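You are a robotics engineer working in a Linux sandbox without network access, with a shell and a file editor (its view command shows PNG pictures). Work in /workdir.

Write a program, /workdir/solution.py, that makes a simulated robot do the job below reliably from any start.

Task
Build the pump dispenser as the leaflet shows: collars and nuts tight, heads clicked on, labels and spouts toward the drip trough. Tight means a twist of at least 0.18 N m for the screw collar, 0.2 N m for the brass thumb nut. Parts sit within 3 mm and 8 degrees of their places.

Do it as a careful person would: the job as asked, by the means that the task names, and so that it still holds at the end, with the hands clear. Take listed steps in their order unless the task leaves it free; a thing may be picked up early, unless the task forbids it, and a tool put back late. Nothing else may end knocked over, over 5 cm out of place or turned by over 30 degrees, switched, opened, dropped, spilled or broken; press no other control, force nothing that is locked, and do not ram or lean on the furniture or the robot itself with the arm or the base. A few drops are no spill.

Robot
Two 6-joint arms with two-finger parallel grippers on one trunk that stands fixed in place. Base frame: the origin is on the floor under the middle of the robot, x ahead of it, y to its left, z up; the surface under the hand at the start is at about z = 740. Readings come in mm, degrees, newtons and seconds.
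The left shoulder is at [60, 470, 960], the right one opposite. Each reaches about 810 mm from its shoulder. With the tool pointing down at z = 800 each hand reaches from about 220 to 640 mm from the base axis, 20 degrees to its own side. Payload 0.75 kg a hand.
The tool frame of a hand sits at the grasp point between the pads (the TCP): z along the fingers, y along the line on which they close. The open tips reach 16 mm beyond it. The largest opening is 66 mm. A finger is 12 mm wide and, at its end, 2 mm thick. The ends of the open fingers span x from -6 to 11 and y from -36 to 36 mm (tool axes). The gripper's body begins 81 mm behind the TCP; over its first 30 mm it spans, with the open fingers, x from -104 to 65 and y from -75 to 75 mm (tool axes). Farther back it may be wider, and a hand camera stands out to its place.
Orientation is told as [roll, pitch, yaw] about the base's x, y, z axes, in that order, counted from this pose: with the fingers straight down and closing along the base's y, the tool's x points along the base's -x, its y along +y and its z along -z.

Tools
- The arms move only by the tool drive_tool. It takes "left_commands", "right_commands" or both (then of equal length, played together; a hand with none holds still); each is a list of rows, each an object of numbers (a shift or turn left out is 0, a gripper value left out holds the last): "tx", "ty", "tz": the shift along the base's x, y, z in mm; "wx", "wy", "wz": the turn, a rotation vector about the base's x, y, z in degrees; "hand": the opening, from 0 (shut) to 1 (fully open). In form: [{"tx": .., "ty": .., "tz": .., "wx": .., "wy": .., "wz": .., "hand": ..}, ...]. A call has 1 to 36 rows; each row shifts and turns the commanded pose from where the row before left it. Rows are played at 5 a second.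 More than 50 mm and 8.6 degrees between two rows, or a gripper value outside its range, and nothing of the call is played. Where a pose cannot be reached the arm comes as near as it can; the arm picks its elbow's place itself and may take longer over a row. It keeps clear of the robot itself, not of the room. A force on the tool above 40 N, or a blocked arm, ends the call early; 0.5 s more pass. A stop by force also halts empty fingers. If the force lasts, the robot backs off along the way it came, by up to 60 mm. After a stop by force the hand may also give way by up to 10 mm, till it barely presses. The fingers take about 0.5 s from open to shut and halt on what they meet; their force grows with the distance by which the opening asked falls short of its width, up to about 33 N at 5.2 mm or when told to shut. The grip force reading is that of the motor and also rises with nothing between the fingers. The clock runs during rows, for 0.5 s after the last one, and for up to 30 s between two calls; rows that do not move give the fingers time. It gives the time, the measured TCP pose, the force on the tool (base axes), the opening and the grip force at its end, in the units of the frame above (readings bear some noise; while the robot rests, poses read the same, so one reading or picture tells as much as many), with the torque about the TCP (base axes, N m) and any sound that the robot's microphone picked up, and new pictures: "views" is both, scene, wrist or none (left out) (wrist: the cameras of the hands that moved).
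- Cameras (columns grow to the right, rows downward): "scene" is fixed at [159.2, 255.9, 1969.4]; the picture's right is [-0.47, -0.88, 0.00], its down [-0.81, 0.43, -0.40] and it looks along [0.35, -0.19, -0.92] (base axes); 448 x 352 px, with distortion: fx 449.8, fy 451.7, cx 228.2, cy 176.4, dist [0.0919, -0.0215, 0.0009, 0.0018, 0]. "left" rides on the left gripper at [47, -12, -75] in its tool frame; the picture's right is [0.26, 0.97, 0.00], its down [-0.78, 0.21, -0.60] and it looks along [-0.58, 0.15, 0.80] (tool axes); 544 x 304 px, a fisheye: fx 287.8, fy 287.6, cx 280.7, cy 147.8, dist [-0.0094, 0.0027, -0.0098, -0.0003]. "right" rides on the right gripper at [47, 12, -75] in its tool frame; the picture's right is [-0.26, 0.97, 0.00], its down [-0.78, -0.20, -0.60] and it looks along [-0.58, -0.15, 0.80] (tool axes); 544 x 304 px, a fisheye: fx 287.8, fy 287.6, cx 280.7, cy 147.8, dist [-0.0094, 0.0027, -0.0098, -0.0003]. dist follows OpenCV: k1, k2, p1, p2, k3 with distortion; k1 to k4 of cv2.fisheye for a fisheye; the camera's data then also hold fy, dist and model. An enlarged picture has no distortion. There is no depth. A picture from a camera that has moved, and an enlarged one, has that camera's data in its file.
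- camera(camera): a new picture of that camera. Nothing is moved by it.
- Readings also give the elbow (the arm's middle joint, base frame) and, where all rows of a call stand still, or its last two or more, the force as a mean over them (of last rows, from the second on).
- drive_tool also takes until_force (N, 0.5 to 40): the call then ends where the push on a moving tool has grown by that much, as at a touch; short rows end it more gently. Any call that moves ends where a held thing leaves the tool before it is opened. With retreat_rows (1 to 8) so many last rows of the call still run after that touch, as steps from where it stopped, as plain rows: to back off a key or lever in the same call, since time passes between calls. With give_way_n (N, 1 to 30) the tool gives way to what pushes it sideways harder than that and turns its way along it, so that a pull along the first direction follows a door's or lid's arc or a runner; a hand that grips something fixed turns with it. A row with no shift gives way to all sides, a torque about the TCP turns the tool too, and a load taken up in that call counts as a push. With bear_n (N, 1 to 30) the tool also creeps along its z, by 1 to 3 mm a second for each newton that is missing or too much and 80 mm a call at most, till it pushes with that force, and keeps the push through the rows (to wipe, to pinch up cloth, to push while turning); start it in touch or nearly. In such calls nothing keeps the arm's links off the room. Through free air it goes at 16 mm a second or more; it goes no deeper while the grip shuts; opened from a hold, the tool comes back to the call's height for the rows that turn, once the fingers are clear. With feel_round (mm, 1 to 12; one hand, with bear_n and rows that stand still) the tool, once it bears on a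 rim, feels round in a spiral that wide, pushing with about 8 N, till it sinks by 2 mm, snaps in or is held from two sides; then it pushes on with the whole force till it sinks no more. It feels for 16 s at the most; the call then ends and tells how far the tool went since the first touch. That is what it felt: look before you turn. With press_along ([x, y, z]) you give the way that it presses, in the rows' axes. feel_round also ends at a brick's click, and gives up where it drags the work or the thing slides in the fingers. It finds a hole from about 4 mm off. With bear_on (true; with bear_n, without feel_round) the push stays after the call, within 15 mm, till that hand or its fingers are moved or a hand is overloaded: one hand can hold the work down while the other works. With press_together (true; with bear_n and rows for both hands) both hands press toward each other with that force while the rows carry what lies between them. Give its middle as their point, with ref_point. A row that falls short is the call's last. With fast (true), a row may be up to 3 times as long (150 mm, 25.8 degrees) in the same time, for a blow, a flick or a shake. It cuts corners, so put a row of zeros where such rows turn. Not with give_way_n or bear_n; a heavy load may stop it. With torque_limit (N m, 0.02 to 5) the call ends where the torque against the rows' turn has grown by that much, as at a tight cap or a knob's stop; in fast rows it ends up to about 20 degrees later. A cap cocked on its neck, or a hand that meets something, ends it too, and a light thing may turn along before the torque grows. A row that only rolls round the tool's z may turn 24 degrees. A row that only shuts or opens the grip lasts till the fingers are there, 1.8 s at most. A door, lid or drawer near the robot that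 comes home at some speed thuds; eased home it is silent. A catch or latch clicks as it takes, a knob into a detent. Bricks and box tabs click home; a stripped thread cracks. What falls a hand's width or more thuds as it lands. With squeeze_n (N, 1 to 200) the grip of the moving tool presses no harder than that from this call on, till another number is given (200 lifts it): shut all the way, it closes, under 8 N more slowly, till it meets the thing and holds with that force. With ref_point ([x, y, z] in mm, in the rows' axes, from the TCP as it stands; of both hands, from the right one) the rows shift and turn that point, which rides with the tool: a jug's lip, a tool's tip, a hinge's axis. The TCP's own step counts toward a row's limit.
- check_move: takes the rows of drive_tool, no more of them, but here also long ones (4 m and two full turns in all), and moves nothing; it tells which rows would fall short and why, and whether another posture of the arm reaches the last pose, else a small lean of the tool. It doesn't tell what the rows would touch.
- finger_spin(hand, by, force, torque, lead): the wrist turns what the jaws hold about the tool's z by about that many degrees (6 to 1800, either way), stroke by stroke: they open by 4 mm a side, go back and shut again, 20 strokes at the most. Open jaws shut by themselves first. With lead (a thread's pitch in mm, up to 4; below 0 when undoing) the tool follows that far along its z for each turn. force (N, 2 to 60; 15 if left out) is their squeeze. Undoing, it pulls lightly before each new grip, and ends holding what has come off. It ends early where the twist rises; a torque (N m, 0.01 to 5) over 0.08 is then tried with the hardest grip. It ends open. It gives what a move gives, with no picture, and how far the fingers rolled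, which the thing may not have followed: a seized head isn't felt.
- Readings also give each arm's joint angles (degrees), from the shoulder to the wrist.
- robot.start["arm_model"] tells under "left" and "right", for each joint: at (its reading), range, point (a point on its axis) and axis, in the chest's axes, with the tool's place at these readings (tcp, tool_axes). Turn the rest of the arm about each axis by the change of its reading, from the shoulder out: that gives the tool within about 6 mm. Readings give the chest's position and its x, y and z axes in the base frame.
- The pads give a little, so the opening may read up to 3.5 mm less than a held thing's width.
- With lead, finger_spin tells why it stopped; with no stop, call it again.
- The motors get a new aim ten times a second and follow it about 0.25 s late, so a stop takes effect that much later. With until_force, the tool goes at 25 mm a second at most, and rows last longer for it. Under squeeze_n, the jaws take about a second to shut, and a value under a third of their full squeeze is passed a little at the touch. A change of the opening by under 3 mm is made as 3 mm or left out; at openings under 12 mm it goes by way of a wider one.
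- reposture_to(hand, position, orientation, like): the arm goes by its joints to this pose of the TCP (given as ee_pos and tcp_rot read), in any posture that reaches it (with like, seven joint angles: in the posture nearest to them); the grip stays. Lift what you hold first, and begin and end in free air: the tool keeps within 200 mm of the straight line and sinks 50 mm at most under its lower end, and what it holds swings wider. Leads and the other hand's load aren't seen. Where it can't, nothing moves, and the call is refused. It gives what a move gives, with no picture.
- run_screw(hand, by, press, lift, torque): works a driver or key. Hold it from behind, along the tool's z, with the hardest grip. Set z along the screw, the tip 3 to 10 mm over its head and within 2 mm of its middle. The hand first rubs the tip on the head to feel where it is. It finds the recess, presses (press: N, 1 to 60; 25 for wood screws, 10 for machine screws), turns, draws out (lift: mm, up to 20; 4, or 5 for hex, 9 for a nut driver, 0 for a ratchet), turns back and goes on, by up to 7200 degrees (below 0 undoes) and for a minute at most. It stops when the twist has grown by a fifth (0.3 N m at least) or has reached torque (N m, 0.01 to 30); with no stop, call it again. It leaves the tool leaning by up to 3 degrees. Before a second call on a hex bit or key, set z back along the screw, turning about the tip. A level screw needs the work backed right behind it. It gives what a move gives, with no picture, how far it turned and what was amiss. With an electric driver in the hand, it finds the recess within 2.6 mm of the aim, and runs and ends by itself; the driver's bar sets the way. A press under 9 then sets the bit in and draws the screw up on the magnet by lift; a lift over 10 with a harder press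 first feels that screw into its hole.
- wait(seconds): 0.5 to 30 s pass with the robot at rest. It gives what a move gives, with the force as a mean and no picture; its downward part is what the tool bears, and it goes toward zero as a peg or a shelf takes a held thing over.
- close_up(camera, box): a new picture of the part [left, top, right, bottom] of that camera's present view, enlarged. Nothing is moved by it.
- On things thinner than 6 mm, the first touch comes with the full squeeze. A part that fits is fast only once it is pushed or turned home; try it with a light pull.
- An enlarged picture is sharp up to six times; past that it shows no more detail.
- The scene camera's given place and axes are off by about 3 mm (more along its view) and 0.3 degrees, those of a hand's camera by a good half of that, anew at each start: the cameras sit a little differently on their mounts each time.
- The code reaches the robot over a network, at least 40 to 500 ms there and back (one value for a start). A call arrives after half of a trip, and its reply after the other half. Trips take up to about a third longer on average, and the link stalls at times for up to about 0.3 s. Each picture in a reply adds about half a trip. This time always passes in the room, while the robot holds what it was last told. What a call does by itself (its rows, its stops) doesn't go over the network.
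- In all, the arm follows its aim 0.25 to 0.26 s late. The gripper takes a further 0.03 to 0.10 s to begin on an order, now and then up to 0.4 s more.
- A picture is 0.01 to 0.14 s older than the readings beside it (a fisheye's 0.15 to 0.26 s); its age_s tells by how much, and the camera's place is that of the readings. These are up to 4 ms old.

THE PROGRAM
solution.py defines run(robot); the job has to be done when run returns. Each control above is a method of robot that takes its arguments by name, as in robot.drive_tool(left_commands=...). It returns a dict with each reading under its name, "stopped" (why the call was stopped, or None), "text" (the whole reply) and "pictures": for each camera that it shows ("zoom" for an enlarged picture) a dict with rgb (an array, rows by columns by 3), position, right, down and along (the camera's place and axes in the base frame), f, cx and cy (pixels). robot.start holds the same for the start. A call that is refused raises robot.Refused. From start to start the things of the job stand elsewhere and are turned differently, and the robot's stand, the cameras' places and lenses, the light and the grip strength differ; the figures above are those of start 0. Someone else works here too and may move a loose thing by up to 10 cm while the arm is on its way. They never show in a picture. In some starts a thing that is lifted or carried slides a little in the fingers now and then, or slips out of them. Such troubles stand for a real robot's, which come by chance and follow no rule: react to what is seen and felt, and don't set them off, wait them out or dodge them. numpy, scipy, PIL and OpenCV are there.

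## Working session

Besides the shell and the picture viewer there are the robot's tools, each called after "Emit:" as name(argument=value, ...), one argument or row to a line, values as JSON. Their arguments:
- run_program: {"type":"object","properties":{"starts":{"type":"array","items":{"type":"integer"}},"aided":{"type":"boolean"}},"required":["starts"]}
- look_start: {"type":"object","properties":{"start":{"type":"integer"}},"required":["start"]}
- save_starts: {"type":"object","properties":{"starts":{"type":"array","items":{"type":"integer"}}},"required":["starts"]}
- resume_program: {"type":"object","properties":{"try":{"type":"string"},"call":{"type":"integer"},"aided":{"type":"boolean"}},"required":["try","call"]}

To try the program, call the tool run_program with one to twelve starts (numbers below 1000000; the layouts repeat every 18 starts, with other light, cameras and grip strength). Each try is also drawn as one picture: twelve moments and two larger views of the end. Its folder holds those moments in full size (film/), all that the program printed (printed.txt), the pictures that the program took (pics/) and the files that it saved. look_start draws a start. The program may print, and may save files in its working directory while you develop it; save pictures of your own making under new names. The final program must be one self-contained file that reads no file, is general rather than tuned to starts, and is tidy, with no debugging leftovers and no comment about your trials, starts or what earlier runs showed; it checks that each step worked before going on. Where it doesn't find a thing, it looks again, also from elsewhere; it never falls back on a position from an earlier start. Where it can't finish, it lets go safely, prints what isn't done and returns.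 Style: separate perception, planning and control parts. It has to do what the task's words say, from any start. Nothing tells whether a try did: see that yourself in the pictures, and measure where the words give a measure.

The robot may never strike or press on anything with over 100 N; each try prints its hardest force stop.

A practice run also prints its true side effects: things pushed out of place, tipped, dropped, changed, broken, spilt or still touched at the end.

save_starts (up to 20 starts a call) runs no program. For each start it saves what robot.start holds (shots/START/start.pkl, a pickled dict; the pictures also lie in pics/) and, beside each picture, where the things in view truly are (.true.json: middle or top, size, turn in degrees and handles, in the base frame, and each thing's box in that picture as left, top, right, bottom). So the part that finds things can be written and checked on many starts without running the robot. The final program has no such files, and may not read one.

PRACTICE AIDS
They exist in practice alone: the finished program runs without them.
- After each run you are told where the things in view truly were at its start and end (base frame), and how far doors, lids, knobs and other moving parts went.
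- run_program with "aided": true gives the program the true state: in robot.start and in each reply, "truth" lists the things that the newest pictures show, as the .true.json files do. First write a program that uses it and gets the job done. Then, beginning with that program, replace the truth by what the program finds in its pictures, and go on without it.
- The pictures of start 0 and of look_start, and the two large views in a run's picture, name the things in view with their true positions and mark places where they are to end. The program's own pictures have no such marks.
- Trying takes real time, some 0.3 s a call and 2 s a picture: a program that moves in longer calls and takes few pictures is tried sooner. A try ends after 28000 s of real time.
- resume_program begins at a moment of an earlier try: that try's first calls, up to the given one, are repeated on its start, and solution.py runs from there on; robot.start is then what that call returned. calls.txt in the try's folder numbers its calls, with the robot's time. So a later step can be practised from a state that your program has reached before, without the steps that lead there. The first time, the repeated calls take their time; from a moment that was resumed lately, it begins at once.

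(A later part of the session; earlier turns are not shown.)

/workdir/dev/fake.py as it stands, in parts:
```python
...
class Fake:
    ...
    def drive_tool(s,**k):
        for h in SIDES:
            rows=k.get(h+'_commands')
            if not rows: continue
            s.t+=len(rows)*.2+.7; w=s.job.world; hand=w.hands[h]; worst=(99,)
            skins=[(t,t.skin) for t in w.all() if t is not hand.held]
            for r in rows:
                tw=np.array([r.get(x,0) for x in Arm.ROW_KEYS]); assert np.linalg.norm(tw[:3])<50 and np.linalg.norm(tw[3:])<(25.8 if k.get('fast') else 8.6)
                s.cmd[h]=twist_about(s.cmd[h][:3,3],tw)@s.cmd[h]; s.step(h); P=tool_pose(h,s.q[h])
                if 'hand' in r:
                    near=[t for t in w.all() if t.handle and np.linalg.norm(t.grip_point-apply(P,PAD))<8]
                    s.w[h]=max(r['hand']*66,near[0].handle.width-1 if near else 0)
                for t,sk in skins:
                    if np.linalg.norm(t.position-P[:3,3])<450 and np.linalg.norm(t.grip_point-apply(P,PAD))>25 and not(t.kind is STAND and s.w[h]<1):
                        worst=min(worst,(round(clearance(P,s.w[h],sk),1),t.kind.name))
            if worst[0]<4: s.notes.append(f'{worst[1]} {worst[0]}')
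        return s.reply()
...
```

```bash
cd /workdir && cat dev/foot.py dev/lib.py dev/mk.py dev/fk dev/lg dev/ov dev/x3.py dev/ed.py; nproc; free -g
```

```text
# ---------------------------------------------------------------- development harness
import pickle, time, os, traceback
np.set_printoptions(suppress=True, linewidth=200, precision=1)
_L = dict(n=0, t=0, job=None, step=0, truth=None)
os.makedirs('ov', exist_ok=True); os.makedirs('ck', exist_ok=True)
def log(*a):
    with open('log.txt', 'a') as f: print(f"{_L['n']:4d} {_L['t']:5.0f}", *a, file=f)
def short(t): return t.kind.name.split()[0 if t.kind in FLASKS else -1][:5]
class _Proxy:
    def __init__(s, r): s._r = r; s.start = r.start; s.Refused = r.Refused
    def __getattr__(s, name):
        def f(**k):
            try: r = getattr(s._r, name)(**k)
            except s.Refused as e: log('REFUSED', name, e); raise
            _L['n'] += 1; _L['t'] = r.get('time', _L['t']); _L['last'] = r if 'time' in r else _L.get('last')
            if r.get('truth'): _L['truth'] = r['truth']
            with open('replies.pkl', 'ab') as o: pickle.dump((_L['n'], name, k, {a: b for a, b in r.items() if a != 'pictures'}), o)
            extra = [l for l in r['text'].split('\n') if l and not l.startswith(('left_', 'right_', 'time', 'chest', 'left joints', 'right joints', 'stops so', 'truth'))]
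            if extra and name not in ('camera', 'close_up'): log('  >', name, {a: b for a, b in k.items() if 'comm' not in a and name != 'reposture_to'} or '', ' | '.join(extra)[:330])
            return r
        return f
_G = {k: v for k, v in globals().items() if isinstance(v, Kind) or isinstance(v, type) and v.__module__ == Kind.__module__}
class _P(pickle.Pickler):
    def persistent_id(s, o):
        if isinstance(o, _Proxy): return 'robot'
        if isinstance(o, (Kind, type)): return next((k for k, v in _G.items() if v is o), None)
def checkpoint(name, *args):
    with open(f"ck/{_L['n']}.pkl", 'wb') as f: _P(f).dump((_L['job'], _L['step'], name, args))
def hook(cls, name, before=None, after=None):
    old = getattr(cls, name, None)
    if old is None: return
    def new(s, *a, **k):
        x = before(s, *a, **k) if before else None
        r = old(s, *a, **k)
        if after: after(s, r, x, *a, **k)
        return r
    setattr(cls, name, new)
def _overlay(sight, s=2):
    v = sight.view; im = cv2.resize(v.rgb[..., ::-1], None, fx=s, fy=s, interpolation=cv2.INTER_CUBIC)
    for t, q in sight.quality.items():
        if t.lost: continue
        seen = outline(v, sight.camera.pose, [t.body], sight.screens(t))
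        for p in seen.pixels: cv2.circle(im, tuple(np.round(((p + .5) * s - .5) * 16).astype(int)), 12, (0, 255, 0) if q > .5 else (0, 0, 255), -1, cv2.LINE_AA, 4)
    cv2.imwrite(f"ov/{_L['n']:03d}.jpg", im)
def _pre(s, *w):
    ov, s.world.overview = s.world.overview, None; lab, s.view.lab = s.view.lab, None
    with open(f"ck/s{_L['n']}.pkl", 'wb') as f: _P(f).dump((s, w))
    s.world.overview, s.view.lab = ov, lab
    return time.process_time(), {t: inverse(s.camera.pose) @ t.pose for t in w}
def _post(s, r, x, *w):
    o = ''
    for t in dict.fromkeys(w):
        d = twist_between(s.camera.pose @ x[1][t], t.pose)
        o += f" {short(t)} {s.quality.get(t, -1):.2f} d{np.linalg.norm(d[:3]):.1f}/{np.linalg.norm(d[3:]):.1f}"
    log(f'  look {time.process_time() - x[0]:.1f}s', o, '|', ' '.join(f'{short(t)[:3]}{q * 100:.0f}' for t, q in s.quality.items() if t not in w)); _overlay(s)
hook(Sight, 'track', _pre, _post)
hook(Sight, 'find', None, lambda s, r, x, t, *a, **k: (log('  find', short(t), r and f'{s.quality[t]:.2f}', t.position.round(), round(yaw_of(t.pose)), round(tilt_of(t.pose))) if _L['step'] or not r else 0, _overlay(s, 1)))
hook(Sight, 'recall', None, lambda s, r, x, t: log('  recall', short(t), r, round(s.quality.get(t, -1), 2)) if t in s.quality else 0)
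hook(Sight, 'calibrate', lambda s: s.camera.local, lambda s, r, x: log('  mount', twist_between(x, s.camera.local)))
def _went(s, r, x, postures, pace=45, opening=None, push=None, **k):
    free = push is None
    e = twist_between(tool_pose(s.side, postures[-1]), tool_pose(s.side, s.hand.joints)); d = np.linalg.norm(s.hand.position - x)
    log(f"  move {s.side[0]} {d:.0f}{'' if free else ' touch'} err", e, '' if free else _L['last'][s.side + '_ft_force'], '' if free else f'tw {s.hand.twist:.2f}')
hook(Arm, 'follow', lambda s, *a, **k: s.hand.position, _went)
hook(Arm, 'set_opening', None, lambda s, r, x, o, *a, **k: log('  opening', o, *a, s.hand.opening, _L['last'][s.side + '_gripper_force']))
hook(Robot, 'pick', lambda s, c: log('PICK', c.hand.side, short(c.thing), c.thing.position.round(), f'cost {c.cost:.1f} tilt {180 - tilt_of(c.grip):.0f}'))
hook(Robot, 'set_down', lambda s, a, p: a.hand.held, lambda s, r, x, a, p: log('SETDOWN', x.position[:2], 'LOST' if x.lost else ''))
hook(Robot, 'drag', lambda s, st, d: log('DRAG', d.hand.side, st.position, round(yaw_of(st.pose)), d.shift, f'tilt {180 - tilt_of(d.hook):.0f} y {d.hook[1, 3]:.0f}'), lambda s, r, x, st, d: log('  stand', st.position, round(yaw_of(st.pose)), round(beyond_reach(st.pose))))
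hook(Setback, '__init__', lambda s, *a: log('SETBACK', *a))
def _off(place, thing): return place.miss(thing)
hook(Place, 'miss', None, lambda s, r, x, t: log('  miss', r, _tr(s)) if traceback.extract_stack()[-3].name != '_off' else 0)
hook(Robot, 'insert', lambda s, a, p: (log('INSERT', short(p), 'ck'), checkpoint('_ins', a, p)))
Job._ins = lambda s, a, p: (s.insert(a, p), s.fasten(p), s.check(p))
Job._fin = lambda s, p: (s.fasten(p), s.check(p))
Job.parts = property(lambda s: s.laid_out + s.tubes)
hook(Job, 'fasten', lambda s, p: (log('FINISH', short(p), 'ck', _off(p, p.thing)[:3]), checkpoint('_fin', p)))
hook(Job, 'recover', lambda s: (log('RECOVER ck', [short(t) for t in s.parts if t.lost]), checkpoint(None)) if any(t.lost or t.parent in s.world.hands.values() for t in s.parts) else 0)
hook(Robot, 'read_label', lambda s, f: yaw_of(f.pose), lambda s, r, x, f: log('  label', short(f), round(x), '->', round(yaw_of(f.pose))))
def _fatal(s, *a):
    if 'cannot be found' in a[0] or 'not found' in a[0]: raise RuntimeError(a[0])
hook(Setback, '__init__', None, lambda s, r, x, *a: _fatal(s, *a))
def _tr(place):
    c = [t for t in _L['truth'] or [] if place.kind.name in t['name'] and np.linalg.norm(t['centre'][:2] - place.pose[:2, 3]) < 35]
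    return f"T {c[0]['foot_top_z'][0]:.0f} y{c[0]['yaw']:.0f} t{c[0]['tilt']:.0f}" if c else ''
def _truth(place):
    T = {}
    for t in _L['truth'] or []: T.setdefault(t['name'], []).append(t)
    st = T.get('dispenser stand')
    if st:
        P = inverse(upright(*st[0]['centre'][:2], yaw=st[0]['yaw'] + 90))
        for n in T:
            if place.kind.name in n: log('  truth', [(apply(P, t['centre'])[:2].round(1).tolist(), t['foot_top_z'], round(wrap(t['yaw'] - st[0]['yaw']))) for t in T[n] if np.linalg.norm(apply(P, t['centre'])[:2]) < 125])
def run(robot):
    robot = _Proxy(robot); name = None
    if CFG.get('resume'):
        class U(pickle.Unpickler):
            def persistent_load(s, k): return robot if k == 'robot' else _G[k]
        job, first, name, args = U(open(CFG['resume'], 'rb')).load(); _L['n'] = CFG['call']; _L['last'] = robot.start
        for p, q in zip(job.places, leaflet_places(job.stand)): p.offset, p.rims, p.proud = q.offset, q.rims, q.proud
        log('resumed; drift', [np.abs(np.delete(robot.start[h + '_joint angles'], 2) - job.world.hands[h].joints).max().round(2) for h in SIDES]); job.world.read(robot.start)
    else: job, first = Job(robot), 0
    _L['job'] = job
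    try:
        for i, step in enumerate(job.steps()):
            if i < first or i in CFG.get('skip', ()): continue
            _L['step'] = i; log('STEP', i, 'ck'); checkpoint(None)
            if i > CFG.get('until', 99): break
            if name and i == first:
                try: getattr(job, name)(*args); step = None
                except Setback:
                    if CFG.get('strict'): raise
            if step: job.attempt(step) if hasattr(job, 'attempt') and not CFG.get('strict') else step()
            if 2 <= i < 2 + len(job.places): p = job.places[i - 2]; log('DONE', short(p), _off(p, p.thing)); _truth(p)
    except Exception as e:
        log(traceback.format_exc()[-700:] if not isinstance(e, Setback) else 'GAVE UP'); print('FAILED', repr(e))
    if hasattr(job, 'wind_up') and 'until' not in CFG: job.wind_up()
    log('END', *[f'{h.side} {h.calibration}' for h in job.world.hands.values()])
import sys,json,glob,pickle,time,os
for _f in sorted(glob.glob('/workdir/src/[a-y]_*.py')): exec(compile(open(_f).read(),_f,'exec'))
sys.path.insert(0,'/workdir/dev'); from montage import montage
np.set_printoptions(suppress=True,linewidth=200,precision=2)
def load(f):
    d=json.load(open(f.replace('.png','.json'))); d['rgb']=cv2.imread(f)[...,::-1]; return View(d)
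def overlay(sight,s=1,things=None):
    v=sight.view; im=cv2.resize(v.rgb[...,::-1],None,fx=s,fy=s,interpolation=cv2.INTER_CUBIC)
    h=cv2.resize(v.hidden.astype(np.uint8),im.shape[1::-1])>0; im[h,0]=np.minimum(im[h,0].astype(int)+50,255)
    for t in things or sight.world.all():
        seen=outline(v,sight.camera.pose,[t.body],sight.screens(t)); q=sight.quality.get(t)
        c=(255,255,0) if q is None else (0,255,0) if q>.5 else (0,0,255)
        for p in seen.pixels: cv2.circle(im,tuple(np.round(((p+.5)*s-.5)*16).astype(int)),8,c,-1,cv2.LINE_AA,4)
    return im
def truth(s):
    th={}
    for c in ('scene','left','right'):
        for t in json.load(open(f'/workdir/shots/{s%18}/pics/000_{c}.true.json'))['things']: th[(t['name'],tuple(t['centre']))]=t
    out=[]
    for t in th.values():
        P=upright(*t['centre'][:2],t['foot_top_z'][0],t['yaw']+90)
        if 'head' in t['name']: P=P@pose_of((18.5,0,0))
        out.append((t['name'],P))
    return out

_G = {k: v for k, v in globals().items() if isinstance(v, Kind) or isinstance(v, type) and v.__module__ == Kind.__module__}
class _U(pickle.Unpickler):
    def persistent_load(s, k): return None if k == 'robot' else _G[k]
def rundir(run): return sorted(glob.glob(f'/workdir/runs/{run}*'))[-1]
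def sight_at(run, n):
    s, w = _U(open(f'{rundir(run)}/ck/s{n}.pkl', 'rb')).load()
    s.view.lab = cv2.GaussianBlur(cv2.cvtColor(s.view.rgb.astype(np.float32) / 255, cv2.COLOR_RGB2Lab), (0, 0), 0.7)
    return s, w
def sight_numbers(run): return sorted(int(f.split('/s')[-1][:-4]) for f in glob.glob(rundir(run) + '/ck/s*.pkl'))
def replies(run):
    R = {}
    with open(rundir(run) + '/replies.pkl', 'rb') as f:
        while True:
            try: x = pickle.load(f); R[x[0]] = x[3]
            except EOFError: return R
def topview(world, im=None, col=None):
    im = np.full((330, 640, 3), 255, np.uint8) if im is None else im
    P = lambda p: (int((650 - p[1]) / 2), int((850 - p[0]) / 2))
    for h in SIDES:
        for r in (540, 700): cv2.circle(im, P(shoulder(h)), r // 2, (200, 220, 200), 1)
    cv2.rectangle(im, P(TABLE_AREA[0]), P(TABLE_AREA[1]), (180, 180, 180))
    for t in world.all():
        for p in t.skin: cv2.circle(im, P(p), 0, col or {SHAMPOO: (0, 120, 255), BODY_WASH: (0, 150, 0), NUT: (0, 180, 220), STAND: (200, 0, 0), BAR: (0, 0, 200)}.get(t.kind, (0, 0, 0)), 1)
    return im
# mk.py final | mk.py [resume=folder:call] [until=n] [skip=a,b] [strict=1] [extra=file]
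import sys,glob
src=''.join(open(f).read() for f in sorted(glob.glob('/workdir/src/*.py')))
if sys.argv[1:]==['final']: open('/workdir/solution.py','w').write(src.rstrip()+'\n'); sys.exit()
c=dict(a.split('=') for a in sys.argv[1:]); extra=open(c.pop('extra')).read() if 'extra' in c else ''
if 'resume' in c: f,n=c['resume'].split(':'); c['resume']=glob.glob(f'/workdir/runs/{f}*')[0]+f'/ck/{n}.pkl'; c['call']=int(n); open(c['resume'])
if 'until' in c: c['until']=int(c['until'])
if 'skip' in c: c['skip']=[int(x) for x in c['skip'].split(',')]
s=src+f'CFG={c!r}\n'+open('/workdir/dev/foot.py').read()+extra; compile(s,'s','exec'); open('/workdir/solution.py','w').write(s)
#!/bin/bash
# planning test on all layouts, brief output
cd /workdir; export OMP_NUM_THREADS=1; (python dev/fake.py 0 1 2 3 4 5 6 7 8 > /tmp/f1.txt 2>&1 & python dev/fake.py 9 10 11 12 13 14 15 16 17 > /tmp/f2.txt 2>&1; wait)
cat /tmp/f1.txt /tmp/f2.txt | tr -d '\n' | sed "s/==/\n/g" | sed "s/  */ /g; s/ t0)/)/g; s/[LR]:[a-z]*([0-2]\.[0-9]\( t[12].\)\?)//g; s/ [>o]//g; s/'stand [0-9.]*',\?//g; s/! \[ *\]//g; s/L:tube([23]\.. t..)//g; s/L:trou(5..)//; s/! \['stand -2.4'\]//; s/calls.*//; s/  */ /g" | cut -c1-400
#!/bin/bash
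# brief log of a run folder (prefix); second arg: first call number for the full log
d=$(ls -d /workdir/runs/$1* | tail -1)
if [ -z "$2" ]; then grep -v ' look\|move [lr] [0-9]* err\|opening\|STEP' $d/log.txt | cut -c1-260; else awk -v a=$2 -v b=${3:-9999} '$1>=a && $1<=b' $d/log.txt | cut -c1-${4:-130}; fi
#!/usr/bin/env python
# ov run cols W n.. : montage of overlays (nearest at or before call n); fN = film moment; pN = N-th last raw picture
import sys,glob,os,subprocess
d=sorted(glob.glob(f'/workdir/runs/{sys.argv[1]}*'))[-1]; o=sorted(glob.glob(d+'/ov/*.jpg'),key=lambda f:int(os.path.basename(f)[:-4])); fs=[]
for a in sys.argv[4:]:
    if a[0]=='f': fs.append(sorted(glob.glob(d+'/film/*'))[int(a[1:])])
    elif a[0]=='p': fs.append(sorted(glob.glob(d+'/pics/*.png'))[-int(a[1:])])
    else: fs.append([f for f in o if int(os.path.basename(f)[:-4])<=int(a)][-1])
W=int(sys.argv[3]); os.path.exists('/workdir/view/a.png') and os.remove('/workdir/view/a.png'); subprocess.run(['python','/workdir/dev/m2.py','/workdir/view/a.png',sys.argv[2],str(W),str(W*304//544),*fs])
def _bar(s):
    b=s.world.all(BAR)[0]; log('shift', s.shift(b), [(t['centre'],t['yaw'],t['tilt']) for t in _L['truth'] if 'bar' in t['name']], b.position)
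Job.steps=lambda s:[s.take_stock,lambda:_bar(s)]
def sub(f,a,b):
    f='/workdir/src/'+f if '/' not in f else f
    import glob; f=glob.glob(f+'*')[0]
    s=open(f).read(); assert s.count(a)==1,(f,s.count(a),a); open(f,'w').write(s.replace(a,b))
def between(f,a,b,new):
    import glob; f=glob.glob('/workdir/src/'+f+'*')[0]
    s=open(f).read(); assert s.count(a)==1,(f,s.count(a),a); i=s.index(a); j=s.index(b,i+1) if b else len(s); open(f,'w').write(s[:i]+new+s[j:])
2
               total        used        free      shared  buff/cache   available
Mem:               3           0           3           0           0           3
Swap:              0           0           0
```

```bash
cd /workdir && sed -i 's/and np.linalg.norm(t.grip_point-apply(P,PAD))>25 and not/and (not t.handle or np.linalg.norm(t.grip_point-apply(P,PAD))>25) and not/' dev/fake.py && timeout 550 python dev/fake.py 15 10 2>&1 | tail -20
```

```text
== 15  o  o  L:sham(0.3 t0)  >  L:cond(0.3 t0)  >  L:trou(0.7 t0)  >  R:coll(0.5 t0)  >  DRAG left c4.3 y-1 t24 [-180.    0.]  DRAG left c2.0 y-4 t8 [ 0. 90.]  L:trou(6.8 t0)   ! ['stand 1.3']  o ! ['stand -2.4']  L:sham(0.4 t0)    o  o  L:cond(0.3 t0)    o  o  L:body(0.4 t0)    o  L:tube(2.1 t0)    L:tube(2.1 t0)    L:tube(2.2 t0)    R:coll(0.3 t0)  >  R:coll(0.6 t0)  >  L:coll(1.4 t0)    L:coll(1.7 t0) ! ['stand 2.2']    L:coll(1.8 t0)    R:bar(5.7 t30) ! ['stand 1.5']  >  L:bar(2.2 t0)    R:nut(0.3 t0)  >  R:nut(1.1 t0)  >  L:nut(1.3 t0)    L:nut(2.4 t0)    R:head(0.9 t12)  >  R:head(0.8 t0)  >  R:head(1.2 t12)  >  L:head(0.9 t0)    L:head(1.3 t0)    L:head(2.1 t0)    o
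   sim 867s calls 397 cpu 45s
== 10  o  o  L:sham(0.3 t0)  >  L:cond(0.3 t0)  >  L:trou(0.3 t0)  >  DRAG left c4.3 y-0 t32 [-192.   85.]  L:trou(5.5 t0)   ! ['stand 1.3']  o ! ['stand -2.4']  L:sham(0.4 t0)    o  o  L:cond(0.3 t0)    o  o  L:body(0.4 t0)    o  L:tube(2.2 t0)    L:tube(2.3 t0)    L:tube(3.1 t10)    R:coll(0.3 t0)  >  R:coll(0.6 t0)  >  L:coll(1.3 t12)  >  L:coll(1.4 t0)    L:coll(1.6 t0)    L:coll(1.8 t0)    R:bar(3.0 t25) ! ['stand 3.0']  >  L:bar(2.2 t0)    R:nut(0.4 t0)  >  R:nut(1.1 t0)  >  L:nut(1.4 t0)    L:nut(2.4 t0)    R:head(1.0 t12)  >  R:head(2.1 t24)  >  R:head(1.5 t12)  >  L:head(1.0 t0)    L:head(2.2 t0)    L:head(2.6 t0)    o
   sim 842s calls 388 cpu 43s
```

```bash
cd /workdir && dev/fk
```

```text
 0 DRAG left c5.1 y-1 t32 [-178. 129.] L:tube(4.0 t36) sim 836s 
 1 DRAG left c7.4 y67 t40 [-178. 129.] sim 848s 
 2 DRAG left c2.5 y-3 t8 [-111. 100.] sim 820s 
 3 DRAG left c3.7 y-1 t24 [-173. 100.] sim 839s 
 4 DRAG left c7.5 y0 t40 [-97. 71.] DRAG left c1.4 y-1 t0 [-52. 47.] sim 859s 
 5 DRAG left c4.8 y-3 t24 [-50. 235.] L:tube(4.4 t44) R:head(4.0 t46) sim 806s 
 6 DRAG left c4.5 y-1 t32 [-60. 0.] DRAG left c2.5 y-3 t8 [-85. 147.] sim 854s 
 7 DRAG right c4.6 y1 t32 [-60. 0.] DRAG right c7.3 y1 t16 [-33. 74.] DRAG left c2.2 y-4 t8 [-15. 139.] L:tube(4.1 t36) L:tube(4.4 t44) sim 905s 
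 8 DRAG left c6.5 y-1 t40 [-60. 0.] DRAG left c4.1 y-3 t24 [-118. 162.] sim 874s 
 9 DRAG left c2.9 y-3 t16 [-127. 141.] sim 802s 
 10 DRAG left c4.3 y-0 t32 [-192. 85.] R:bar(3.0 t25) sim 842s 
 11 DRAG left c4.6 y-0 t32 [-120. 0.] DRAG left c2.4 y-1 t0 [-41. 91.] R:head(3.1 t24) sim 862s 
 12 DRAG left c9.0 y-1 t40 [-116. 104.] DRAG left c1.9 y-4 t8 [-45. 78.] sim 839s 
 13 DRAG left c6.5 y-0 t40 [-147. 163.] L:tube(4.1 t36) L:tube(4.1 t36) L:tube(4.2 t36) sim 847s 
 14 DRAG left c3.3 y-0 t24 [-146. 65.] sim 799s 
 15 DRAG left c4.3 y-1 t24 [-180. 0.] DRAG left c2.0 y-4 t8 [ 0. 90.] L:trou(6.8) R:bar(5.7 t30) sim 867s 
 16 DRAG left c3.2 y-3 t16 [-69. 155.] sim 809s 
 17 DRAG left c3.8 y-2 t16 [-106. 146.] sim 834s 
```

```bash
cd /workdir && python dev/mk.py && cp -r src keep/src_v6
```

```text
(no output)
```

Emit:
run_program(
  starts=[69,46],
)

```text
start 69: the program ran to its end; ended at 1187 s after 672 calls; force stops 0; side effects: none; picture: runs/022_start69/film.png
truly, at the start (base frame, mm): dispenser stand middle [580.0, 83.0, 812.0], turned -90.0 degrees; drip trough middle [462.0, 54.0, 749.0], turned -106.0 degrees; shampoo flask middle [381.0, 250.0, 793.0], turned -71.0 degrees; dip tube middle [558.0, 380.0, 821.0], turned -98.0 degrees; conditioner flask middle [431.0, 319.0, 793.0], turned -101.0 degrees; dip tube middle [550.0, 320.0, 821.0], turned -98.0 degrees; body wash flask middle [400.0, 429.0, 793.0], turned -85.0 degrees; dip tube middle [541.0, 261.0, 821.0], turned -98.0 degrees; locking bar middle [714.0, -240.0, 762.0], turned -67.0 degrees; screw collar middle [330.0, -43.0, 748.0], turned -84.0 degrees; pump head middle [526.0, -157.0, 751.0], turned -81.0 degrees; screw collar middle [362.0, -136.0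, 748.0], turned -110.0 degrees; pump head middle [435.0, -146.0, 751.0], turned -63.0 degrees; screw collar middle [434.0, -264.0, 748.0], turned -119.0 degrees; pump head middle [572.0, -216.0, 751.0], turned -77.0 degrees; brass thumb nut middle [580.0, -323.0, 747.0], turned -115.0 degrees
truly, at the end (base frame, mm): dispenser stand middle [388.0, 150.0, 812.0], turned -101.0 degrees; drip trough middle [355.0, 156.0, 762.0], turned -101.0 degrees; shampoo flask middle [424.0, 211.0, 804.0], turned -101.0 degrees; dip tube middle [404.0, 147.0, 830.0], turned -134.0 degrees; conditioner flask middle [407.0, 147.0, 804.0], turned -101.0 degrees; dip tube middle [425.0, 210.0, 830.0], turned -140.0 degrees; body wash flask middle [396.0, 82.0, 803.0], turned -101.0 degrees; dip tube middle [396.0, 82.0, 829.0], turned -139.0 degrees; locking bar middle [399.0, 147.0, 870.0], turned 65.0 degrees; screw collar middle [427.0, 210.0, 854.0], turned -58.0 degrees; pump head middle [526.0, -157.0, 751.0], turned -81.0 degrees; screw collar middle [396.0, 82.0, 853.0], turned -2.0 degrees; pump head middle [435.0, -146.0, 751.0], turned -63.0 degrees; pump head middle [572.0, -216.0, 751.0], turned -77.0 degrees; brass thumb nut middle [580.0, -323.0, 747.0], turned -115.0 degrees; brass thumb nut middle [618.0, -375.0, 747.0], turned -125.0 degrees
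Trying again, as the fingers missed the locking bar.
Trying again, as the fingers missed the locking bar.
Trying again, as the locking bar does not sit right.
Trying again, as the locking bar is not where it was.
Trying again, as no locking bar can be taken to its place.
Trying again, as no locking bar can be taken to its place.
FAILED Setback('no locking bar can be taken to its place')
Not done: locking bar, thumb nut, thumb nut, pump head, pump head, pump head.

start 46: the program ran to its end; ended at 2086 s after 1159 calls; force stops 0; side effects: none; picture: runs/022_start46/film.png
truly, at the start (base frame, mm): dispenser stand middle [596.0, 96.0, 812.0], turned -105.0 degrees; drip trough middle [413.0, 89.0, 749.0], turned -82.0 degrees; shampoo flask middle [333.0, 154.0, 793.0], turned -57.0 degrees; dip tube middle [569.0, 437.0, 821.0], turned -70.0 degrees; conditioner flask middle [349.0, 287.0, 793.0], turned -89.0 degrees; dip tube middle [589.0, 380.0, 821.0], turned -70.0 degrees; body wash flask middle [452.0, 372.0, 793.0], turned -101.0 degrees; dip tube middle [610.0, 324.0, 821.0], turned -70.0 degrees; locking bar middle [683.0, -215.0, 762.0], turned -79.0 degrees; screw collar middle [389.0, -49.0, 748.0], turned -110.0 degrees; pump head middle [463.0, -69.0, 751.0], turned -76.0 degrees; screw collar middle [426.0, -161.0, 748.0], turned -114.0 degrees; pump head middle [569.0, -98.0, 751.0], turned -105.0 degrees; screw collar middle [493.0, -273.0, 748.0], turned -84.0 degrees; pump head middle [579.0, -184.0, 751.0], turned -48.0 degrees; brass thumb nut middle [437.0, -314.0, 747.0], turned -57.0 degrees
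truly, at the end (base frame, mm): dispenser stand middle [396.0, 181.0, 812.0], turned -117.0 degrees; drip trough middle [365.0, 193.0, 762.0], turned -117.0 degrees; shampoo flask middle [444.0, 230.0, 803.0], turned -117.0 degrees; dip tube middle [445.0, 230.0, 829.0], turned -131.0 degrees; conditioner flask middle [414.0, 171.0, 803.0], turned -117.0 degrees; dip tube middle [414.0, 170.0, 829.0], turned -101.0 degrees; body wash flask middle [385.0, 112.0, 803.0], turned -117.0 degrees; dip tube middle [384.0, 111.0, 829.0], turned -151.0 degrees; locking bar middle [415.0, 171.0, 866.0], turned -117.0 degrees; screw collar middle [414.0, 171.0, 853.0], turned 99.0 degrees; pump head middle [428.0, 237.0, 898.0], turned -115.0 degrees; screw collar middle [444.0, 230.0, 853.0], turned -88.0 degrees; pump head middle [368.0, 119.0, 898.0], turned -115.0 degrees; screw collar middle [385.0, 112.0, 853.0], turned -161.0 degrees; pump head middle [397.0, 178.0, 897.0], turned -116.0 degrees; brass thumb nut middle [465.0, 271.0, 878.0], turned -173.0 degrees
Trying again, as the locking bar does not go in.
Trying again, as the locking bar does not go in.
Trying again, as the pump head does not go in.
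The dispenser is built.
```

```bash
cd /workdir; grep 'PICK\|INSERT\|FINISH\|DONE\|  >\|SETBACK\|find\|DRAG\|SETDOWN\|RECOVER\|recall' runs/022_start69/log.txt | cut -c1-150
```

```text
  18    28 PICK left shamp [377. 252. 740.] cost 0.3 tilt 0
  33    54 SETDOWN [514.6 508.4] 
  33    54 PICK left condi [426. 321. 740.] cost 0.3 tilt 0
  48    79 SETDOWN [355.3 560.8] 
  48    79 PICK left troug [458.  55. 740.] cost 0.7 tilt 0
  63   106 SETDOWN [274.7 250.2] 
  63   106 PICK right colla [326. -42. 740.] cost 0.5 tilt 0
  80   135 SETDOWN [265.4 -42.4] 
  80   135 DRAG left [577.5  86.4 740. ] 0 [-180.    0.    0.] tilt 24 y -1
  90   161 DRAG left [389.3  90.4 740.1] -17 [-6.3 59.7  0. ] tilt 8 y -4
  97   176 DRAG left [384.9 134.7 740.1] -12 [ 0. 20.  0.] tilt 8 y -4
 104   189 PICK left troug [275. 252. 740.] cost 5.9 tilt 0
 113   202 INSERT troug ck
 120   213 FINISH troug ck [ 0.1 -0.2  0.5]
 123   216 DONE troug [ 0.  -0.5  1.3 -2.1  0.2 -0.1]
 126   223 PICK left shamp [515. 509. 740.] cost 0.4 tilt 0
 135   236 INSERT shamp ck
 143   250 FINISH shamp ck [-0.3 -0.  -1.3]
 149   258 DONE shamp [-0.6 -0.1 -0.1 -0.2 -0.2  1.5]
 151   263 PICK left condi [353. 562. 740.] cost 0.3 tilt 0
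 160   275 INSERT condi ck
 170   291 FINISH condi ck [ 0.1 -0.1  0. ]
 176   299 DONE condi [-0.5  0.1 -0.1  0.3  0.6 -0.6]
 178   304 PICK left body [395. 431. 740.] cost 0.4 tilt 0
 189   318 INSERT body ck
 199   334 FINISH body ck [-0.1 -0.2  0.4]
 205   342 DONE body [-0.9 -0.3  0.2  0.2  0.8 -0.4]
 205   342 PICK left tube [545. 324. 849.] cost 2.1 tilt 0
 214   365 INSERT tube ck
 223   380 FINISH tube ck [ 0.1 -0.1 -0.4]
 226   383 DONE tube [ 0.1 -0.4  0.3 -0.1 -0.8  0. ]
 226   383 PICK left tube [553. 383. 848.] cost 2.2 tilt 0
 235   402 INSERT tube ck
 248   424 FINISH tube ck [ 0.1  0.  -0.1]
 251   428 DONE tube [ 0.7  0.5 -0.6 -0.5 -0.2 -0. ]
 251   428 PICK left tube [537. 265. 848.] cost 2.2 tilt 0
 260   445 INSERT tube ck
 273   465 FINISH tube ck [ 0.1 -0.2 -0.3]
 276   468 DONE tube [-0.4  0.   0.4 -0.5 -0.7  0. ]
 276   468 PICK right colla [ 434. -260.  740.] cost 1.6 tilt 12
 293   501 SETDOWN [267.6 119.5] 
 293   501 PICK right colla [ 362. -133.  740.] cost 0.6 tilt 0
 308   527 SETDOWN [264.4  20.2] 
 308   527 PICK left colla [265. -42. 740.] cost 1.8 tilt 0
 321   553 INSERT colla ck
 330   570 FINISH colla ck [ 0.3 -0.1 10.1]
 375   658 DONE colla [ 0.5 -0.1 -0.   0.   0.9 -0. ]
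 375   658 PICK left colla [268. 119. 740.] cost 1.9 tilt 0
 384   675 INSERT colla ck
 393   690 FINISH colla ck [-0.2 -0.1  6.8]
 424   750 DONE colla [ 0.1 -0.4 -0.6  1.2  1.   0. ]
 424   750 PICK left colla [264.  20. 740.] cost 1.9 tilt 0
 433   767 INSERT colla ck
 444   785 FINISH colla ck [ 0.2 -0.2  9.4]
 474   842 DONE colla [ 0.2 -0.6 -0.4  0.7  1.   0. ]
 474   842 PICK right bar [ 714. -234.  758.] cost 5.7 tilt 30
 488   865 SETBACK the fingers missed the locking bar
 488   865 PICK right bar [ 715. -233.  758.] cost 6.2 tilt 30
 497   878 SETBACK the fingers missed the locking bar
 497   878 PICK right bar [ 715. -233.  758.] cost 6.3 tilt 36
 511   901 SETDOWN [277.5 -18.1] 
 511   901 PICK left bar [278. -18. 740.] cost 2.8 tilt 0
 524   924 INSERT bar ck
 551   963 FINISH bar ck [-0. -0. 10.]
 557   972 RECOVER ck ['bar']
 559   977   recall bar False 0.24
 559   977   find bar 0.52 [342. 274. 740.] 80 0
 559   977 SETBACK the locking bar does not sit right
 559   977 PICK left bar [342. 274. 740.] cost 4.7 tilt 0
 562   986 SETBACK the locking bar is not where it was
 562   986 RECOVER ck ['bar']
 565   993   find bar False [342. 274. 740.] 80 0
 581   997   find bar False [342. 274. 740.] 80 0
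 583  1006   find bar False [342. 274. 740.] 80 0
 585  1012   find bar False [342. 274. 740.] 80 0
 587  1017   find bar False [342. 274. 740.] 80 0
 589  1023   find bar False [342. 274. 740.] 80 0
 591  1027   find bar False [342. 274. 740.] 80 0
 593  1032   find bar 0.82 [397. 179. 758.] 154 0
 596  1039   find stand False [391. 139. 741.] -11 0
 613  1050   find stand False [391. 139. 741.] -11 0
 615  1067   find stand False [391. 139. 741.] -11 0
 617  1073   find stand False [391. 139. 741.] -11 0
 620  1089   find stand False [391. 139. 741.] -11 0
 622  1095   find stand 0.51 [384. 154. 740.] -10 0
 624  1102   find bar False [396. 179. 758.] 154 0
 641  1109   find bar False [396. 179. 758.] 154 0
 643  1120   find bar False [396. 179. 758.] 154 0
 645  1124   find bar False [396. 179. 758.] 154 0
 647  1129   find bar False [396. 179. 758.] 154 0
 649  1133   find bar False [396. 179. 758.] 154 0
 651  1139   find bar False [396. 179. 758.] 154 0
 653  1144   find bar False [396. 179. 758.] 154 0
 655  1148   find bar False [396. 179. 758.] 154 0
 658  1155   find bar False [396. 179. 758.] 154 0
 660  1160   find bar False [396. 179. 758.] 154 0
 662  1164   find bar False [396. 179. 758.] 154 0
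 664  1168   find bar False [396. 179. 758.] 154 0
 667  1175   find bar False [396. 179. 758.] 154 0
 669  1179   find bar False [396. 179. 758.] 154 0
 671  1183   find bar 0.53 [858. -51. 740.] 94 0
 671  1183 SETBACK no locking bar can be taken to its place
 671  1183 SETBACK no locking bar can be taken to its place
 671  1183 SETBACK no locking bar can be taken to its place
```

View /workdir/runs/022_start46/film.png

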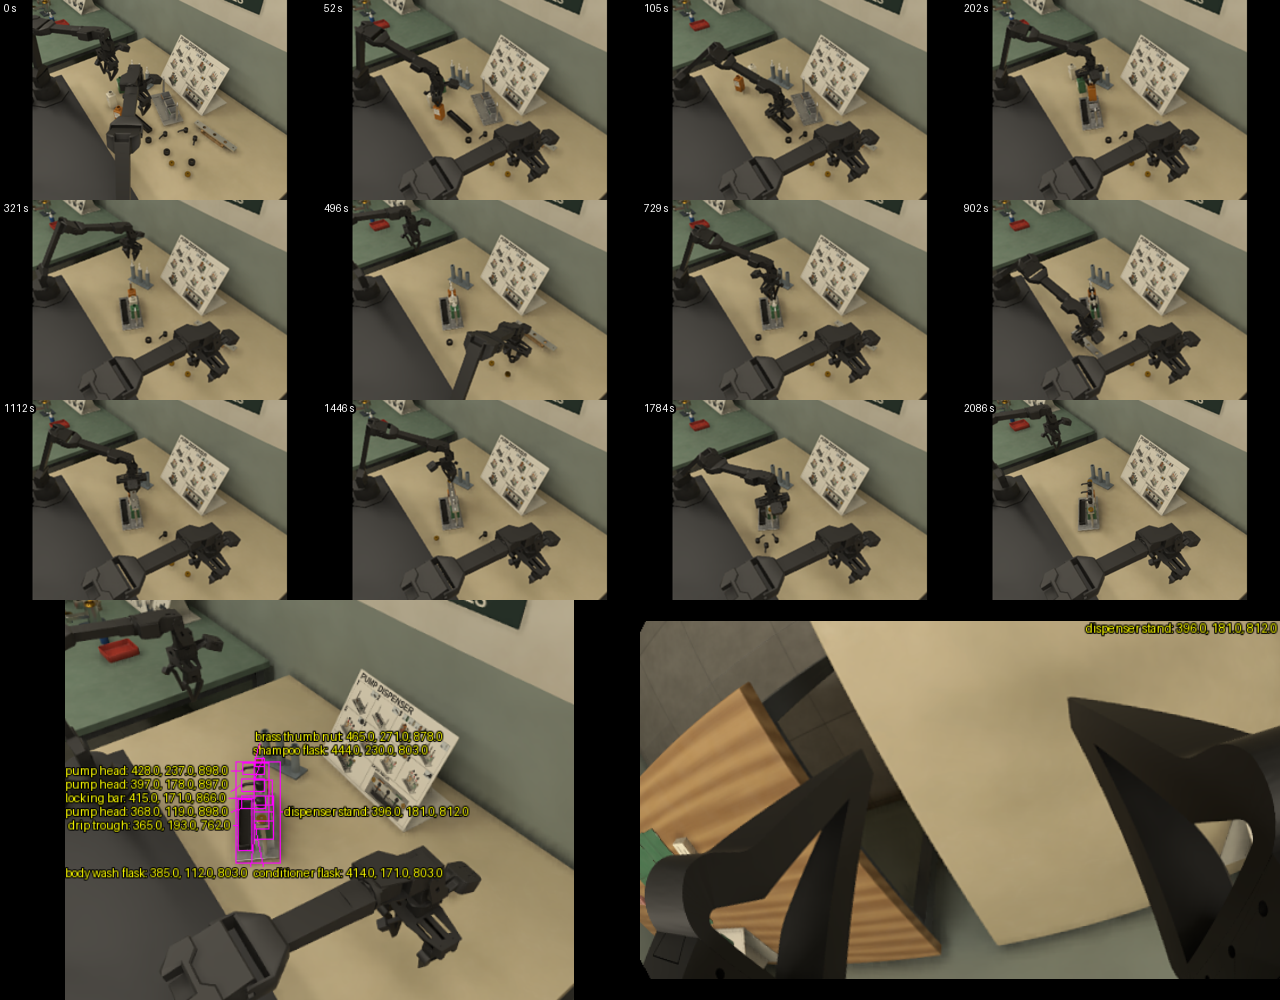

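```bash
cd /workdir && mkdir -p keep/r022 && cp runs/022_start46/log.txt keep/r022/log46.txt; cp runs/022_start69/log.txt keep/r022/log69.txt; grep 'PICK\|INSERT\|FINISH\|DONE\|  >\|SETBACK\|find\|DRAG\|RECOVER\|recall\|END' runs/022_start46/log.txt | cut -c1-130; du -sh runs/022*; df -h . | tail -1
```

```text
  18    33 PICK left shamp [329. 152. 740.] cost 0.3 tilt 0
  35    62 PICK left condi [346. 285. 740.] cost 0.3 tilt 0
  50    88 PICK left troug [411.  86. 740.] cost 0.4 tilt 0
  67   117 DRAG left [592.6  93.6 740. ] -16 [-182.7   81.3    0. ] tilt 24 y -1
  75   139 PICK left troug [276. -20. 740.] cost 5.7 tilt 0
  84   156 INSERT troug ck
  93   170 FINISH troug ck [ 0.2 -0.4  0.6]
  96   174 DONE troug [ 0.4 -1.   1.5 -1.8  1.  -0.4]
  99   180 PICK left shamp [345. 456. 740.] cost 0.4 tilt 0
 108   195 INSERT shamp ck
 118   211 FINISH shamp ck [ 0.1 -0.   1.5]
 124   220 DONE shamp [-0.5 -0.1  1.2  0.2  0.4  0.5]
 126   224 PICK left condi [465. 518. 740.] cost 0.3 tilt 0
 135   238 INSERT condi ck
 141   251 FINISH condi ck [0.  0.2 0. ]
 147   259 DONE condi [-0.3  0.5  0.1  0.1  0.3 -0. ]
 149   264 PICK left body [450. 369. 740.] cost 0.4 tilt 0
 160   281 INSERT body ck
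 170   297 FINISH body ck [-0.2  0.1  1. ]
 176   306 DONE body [-0.9  0.2  0.2 -0.   0.5  0.4]
 176   306 PICK left tube [567. 434. 849.] cost 2.2 tilt 0
 185   328 INSERT tube ck
 194   345 FINISH tube ck [ 0.  -0.   0.3]
 197   348 DONE tube [-0.7 -0.2 -0.1 -0.2 -0.4  0. ]
 197   348 PICK left tube [587. 377. 849.] cost 2.2 tilt 0
 206   368 INSERT tube ck
 219   391 FINISH tube ck [-0.  -0.   0.4]
 222   394 DONE tube [-0.3  0.  -0.9 -0.1 -0.3 -0. ]
 222   394 PICK left tube [607. 321. 849.] cost 3.0 tilt 10
 233   415 INSERT tube ck
 248   441 FINISH tube ck [-0.1  0.1  1.2]
 251   445 DONE tube [-0.6  0.2  1.6  0.1  0.3 -0. ]
 251   445 PICK right colla [ 423. -164.  740.] cost 0.3 tilt 0
 268   477 PICK right colla [ 490. -276.  740.] cost 0.6 tilt 0
 285   508 PICK left colla [387. -51. 740.] cost 1.3 tilt 12
 302   546 PICK left colla [300. -11. 740.] cost 1.5 tilt 0
 311   565 INSERT colla ck
 324   587 FINISH colla ck [ 0.1 -0.   7. ]
 353   647 DONE colla [-0.3 -0.7 -0.4  1.2  0.2  0. ]
 353   647 PICK left colla [336. 319. 740.] cost 1.7 tilt 0
 362   665 INSERT colla ck
 373   684 FINISH colla ck [ 0.5 -0.2  9.4]
 402   744 DONE colla [ 0.3 -0.3  0.2  1.2  0.5  0. ]
 402   744 PICK left colla [267.  50. 740.] cost 1.8 tilt 0
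 413   764 INSERT colla ck
 422   782 FINISH colla ck [ 0.2 -0.2 10.6]
 455   851 DONE colla [ 0.4  0.1 -0.4 -0.1  0.2 -0. ]
 455   851 PICK right bar [ 681. -217.  758.] cost 2.8 tilt 25
 472   885 PICK left bar [287. -22. 741.] cost 2.7 tilt 0
 483   908 INSERT bar ck
 550  1009 SETBACK the locking bar does not go in
 550  1009 RECOVER ck []
 556  1019 PICK left bar [332. 310. 740.] cost 3.5 tilt 0
 567  1036 INSERT bar ck
 639  1147 SETBACK the locking bar does not go in
 639  1147 RECOVER ck []
 645  1158 PICK left bar [334. 299. 740.] cost 3.7 tilt 0
 654  1173 INSERT bar ck
 699  1244 FINISH bar ck [0.2 0.1 1.7]
 702  1247 DONE bar [ 0.8  0.4  0.9 -0.1  0.1  0.4]
 702  1247 PICK right nut [ 436. -315.  740.] cost 0.4 tilt 0
 721  1282 PICK right nut [ 408. -229.  740.] cost 1.1 tilt 0
 736  1310 PICK left nut [279. -22. 740.] cost 2.2 tilt 0
 749  1338 INSERT nut ck
 757  1353 FINISH nut ck [ 0.2 -0.1  8.5]
 818  1486 DONE nut [ 0.4 -0.1  0.5 -0.9 -0.7  0. ]
 818  1486 PICK left nut [257.  48. 740.] cost 3.1 tilt 0
 827  1504 INSERT nut ck
 837  1520 FINISH nut ck [0.2 0.  5.5]
 911  1677 DONE nut [ 1.7 -1.5 -0.5 -0.5  0.8 -0. ]
 911  1677 PICK right head [ 591. -173.  740.] cost 1.1 tilt 12
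 927  1709 PICK right head [ 585. -104.  740.] cost 6.5 tilt 24
 942  1740 PICK right head [480. -66. 740.] cost 1.4 tilt 0
 959  1772 PICK left head [336. -20. 740.] cost 1.4 tilt 0
 972  1800 INSERT head ck
 984  1820 FINISH head ck [ 0.2 -0.2  8. ]
 987  1824   > drive_tool  heard: snap
 991  1829 DONE head [-0.5 -0.1  1.4 -1.4  0.9  1.5]
 991  1829 PICK left head [278. -21. 740.] cost 1.5 tilt 0
1000  1846 INSERT head ck
1066  1935 SETBACK the pump head does not go in
1066  1935 RECOVER ck []
1072  1946 PICK left head [334. 340. 740.] cost 1.2 tilt 0
1081  1962 INSERT head ck
1088  1974 FINISH head ck [ 0.4 -0.3  7.4]
1091  1978   > drive_tool  heard: snap
1095  1983 DONE head [-0.1 -0.7  2.3 -1.   0.6  1.2]
1095  1983 PICK left head [253.  29. 740.] cost 2.2 tilt 0
1104  2000 INSERT head ck
1149  2068 FINISH head ck [ 0.5 -0.3  7.3]
1151  2071   > drive_tool  heard: snap
1155  2076 DONE head [ 0.1 -0.4  2.6  0.1  1.1  1.2]
1159  2086 END left [-1.5  0.2 -0.4  4.3  1.3  1.2  0.  -0.6 -0.1 -2.4  0.8 -0. ] right [ 0.6 -0.3  0.  -1.7  0.4 -0.8  0.   0.6 -
606M	runs/022_start46
370M	runs/022_start69
/dev/vda        252G  3.7G   78G   5% /
```

```bash
cd /workdir && dev/lg 022_start69 511 557 150
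```

```text
 511   901   look 0.3s  bar 0.97 d1.0/0.6 | sta57
 511   901 SETDOWN [277.5 -18.1] 
 511   901 PICK left bar [278. -18. 740.] cost 2.8 tilt 0
 512   906   move r 530 err [-0.2  0.5  3.5  0.1 -0.5 -0.1]  
 513   908   move r 5 err [ 0.4  0.  -1.7  0.1  0.4 -0.2]  
 514   912   move l 506 err [-1.4  1.9 -0.1 -0.2 -0.1  0.2]  
 515   914   move l 150 err [-2.   2.4 -1.7  0.1 -0.1 -0. ]  
 516   914   look 0.4s  bar 0.97 d2.1/0.5 | sta54 tro45
 517   917   move l 20 err [-0.2  1.7 -1.8  0.3 -0.1 -0.2]  
 518   917   look 0.1s  bar 0.97 d0.2/0.1 | sta48
 519   919   move l 11 err [-0.6  1.6 -1.2  0.5  0.2 -0.2]  
 520   919   look 0.1s  bar 0.97 d0.2/0.1 | sta37
 521   920   move l 0 err [-0.5  1.8 -1.1  0.2  0.1  0.1]  
 522   920   look 0.1s  bar 0.97 d0.3/0.1 | sta60
 523   922   opening 0 31.7 26.1
 524   924   move l 21 err [-0.4  1.8 -4.6  0.6  0.3  0.1]  
 524   924 INSERT bar ck
 525   928   move l 261 err [ 1.5 -0.7  1.3 -0.3  0.1 -0.1]  
 526   928   look 0.8s  bar 0.92 d0.5/0.6 stand 0.49 d3.0/0.5 | tro69 con93 lea96 hea90
 527   930   move l 11 touch err [ 0.2  0.1  0.7 -0.   0.2  0.2] [-1.0, 0.9, 1.6] tw 0.01
 528   930   look 0.7s  bar 0.94 d0.0/0.1 stand 0.38 d0.6/0.1 | tro58 con71 lea95 hea86
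 529   933   move l 11 touch err [1.  0.5 1.7 0.1 0.1 0.1] [0.4, 0.4, 2.2] tw 0.05
 529   933   miss [ 1.1  0.4 27.8  0.1  0.1  0.1] 
 530   934   move l 2 touch err [ 0.5 -0.3  0.5  0.1 -0.1  0.1] [6.2, -4.7, -1.6] tw 0.00
 531   934   look 0.7s  bar 0.95 d0.0/0.1 stand 0.54 d1.1/0.2 | tro66 con38 lea95 hea83
 532   937   move l 3 err [-0.6  0.2 -0.8 -0.1  0.1  0. ]  
 533   937   look 0.8s  bar 0.93 d0.0/0.0 stand 0.74 d12.8/0.6 | tro72 con89 lea94 tub0 tub0 hea87
 534   940   move l 12 err [ 1.1  1.8  0.9  0.4 -0.2  0.4]  
 535   940   look 0.7s  bar 0.95 d0.0/0.0 stand 0.50 d2.4/0.3 | tro63 con32 lea95 hea87
 536   942   move l 5 touch err [ 2.4  3.9  7.4  0.2 -0.4  0. ] [-0.3, 3.3, 9.3] tw -0.05
 536   942   miss [ 2.5  3.9 21.4  0.2 -0.4  0. ] 
 537   944   move l 5 touch err [ 2.5  3.7  0.1  0.5 -0.1  0.1] [-3.0, 5.5, -3.5] tw -0.09
 538   944   look 0.8s  bar 0.95 d0.1/0.7 stand 0.45 d0.5/0.1 | tro57 con34 lea94 hea85
 539   946   move l 1 err [2.8 3.7 0.8 0.2 0.  0.4]  
 540   946   look 0.7s  bar 0.96 d0.0/0.0 stand 0.57 d2.6/0.7 | tro39 con54 lea95 hea85
 541   949   move l 1 err [1.7 4.3 0.7 0.3 0.1 0.3]  
 542   949   look 0.7s  bar 0.95 d0.0/0.0 stand 0.42 d0.5/0.1 | tro42 con55 lea95 hea85
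 543   952   move l 6 touch err [2.7 4.8 6.9 0.5 0.  0.2] [0.1, 1.8, 13.8] tw -0.02
 543   952   miss [ 2.6  4.8 21.   0.5  0.1  0.2] 
 544   953   move l 4 touch err [ 2.4  5.1 -1.6  0.7  0.3  0.4] [2.1, 2.8, -3.9] tw -0.05
 545   953   look 0.8s  bar 0.91 d0.2/0.9 stand 0.62 d4.6/3.6 | tro36 lea94 tub0 tub0 hea87
 546   956   move l 3 err [ 1.2  6.9 -1.2  0.9  0.6  0.8]  
 547   956   look 0.6s  bar 0.92 d0.0/0.0 stand 0.88 d4.1/0.5 | tro12 lea94 tub0 tub0 hea89
 548   958   move l 1 err [-1.3  4.1 -0.9  0.8  0.6  0.2]  
 549   958   look 0.6s  bar 0.92 d0.0/0.0 stand 0.72 d1.5/0.2 | tro1 lea93 tub0 tub0 hea90
 550   961   move l 8 touch err [-1.4  3.2  3.4  0.7  0.3 -0. ] [-1.6, 4.7, 13.9] tw 0.15
 550   961   miss [-1.3  2.6 17.6  0.7  0.4 -0. ] 
 551   963   move l 8 touch err [-0.5  0.2 12.4 -0.4 -0.3  0.1] [-4.3, 5.3, 15.4] tw 0.10
 551   963 FINISH bar ck [-0. -0. 10.]
 552   964   opening 39 39.6 0.8
 553   966   move l 32 err [-3.6 -6.1 -2.1 -0.4 -0.1 -0.9]  
 554   966   look 1.1s  bar 0.34 d0.1/0.0 stand 0.29 d0.1/0.0 | tro45 bod8 con4 lea96 tub48 tub5 hea81
 555   970   move l 136 err [-1.  -4.3  4.4 -0.4 -0.3 -0.7]  
 556   972   move l 3 err [ 0.1 -1.9  2.7 -0.4 -0.2 -0.1]  
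 557   972   look 1.7s  bar 0.43 d1.0/0.4 stand 0.37 d1.1/0.4 | rac70 tro37 sha37 bod20 con27 lea97 tub0 tub13 col3 col8 col0 hea86
 557   972 RECOVER ck ['bar']
```

```bash
cd /workdir && dev/ov 022_start69 2 800 526 531 533 540
```

```text
(no output)
```

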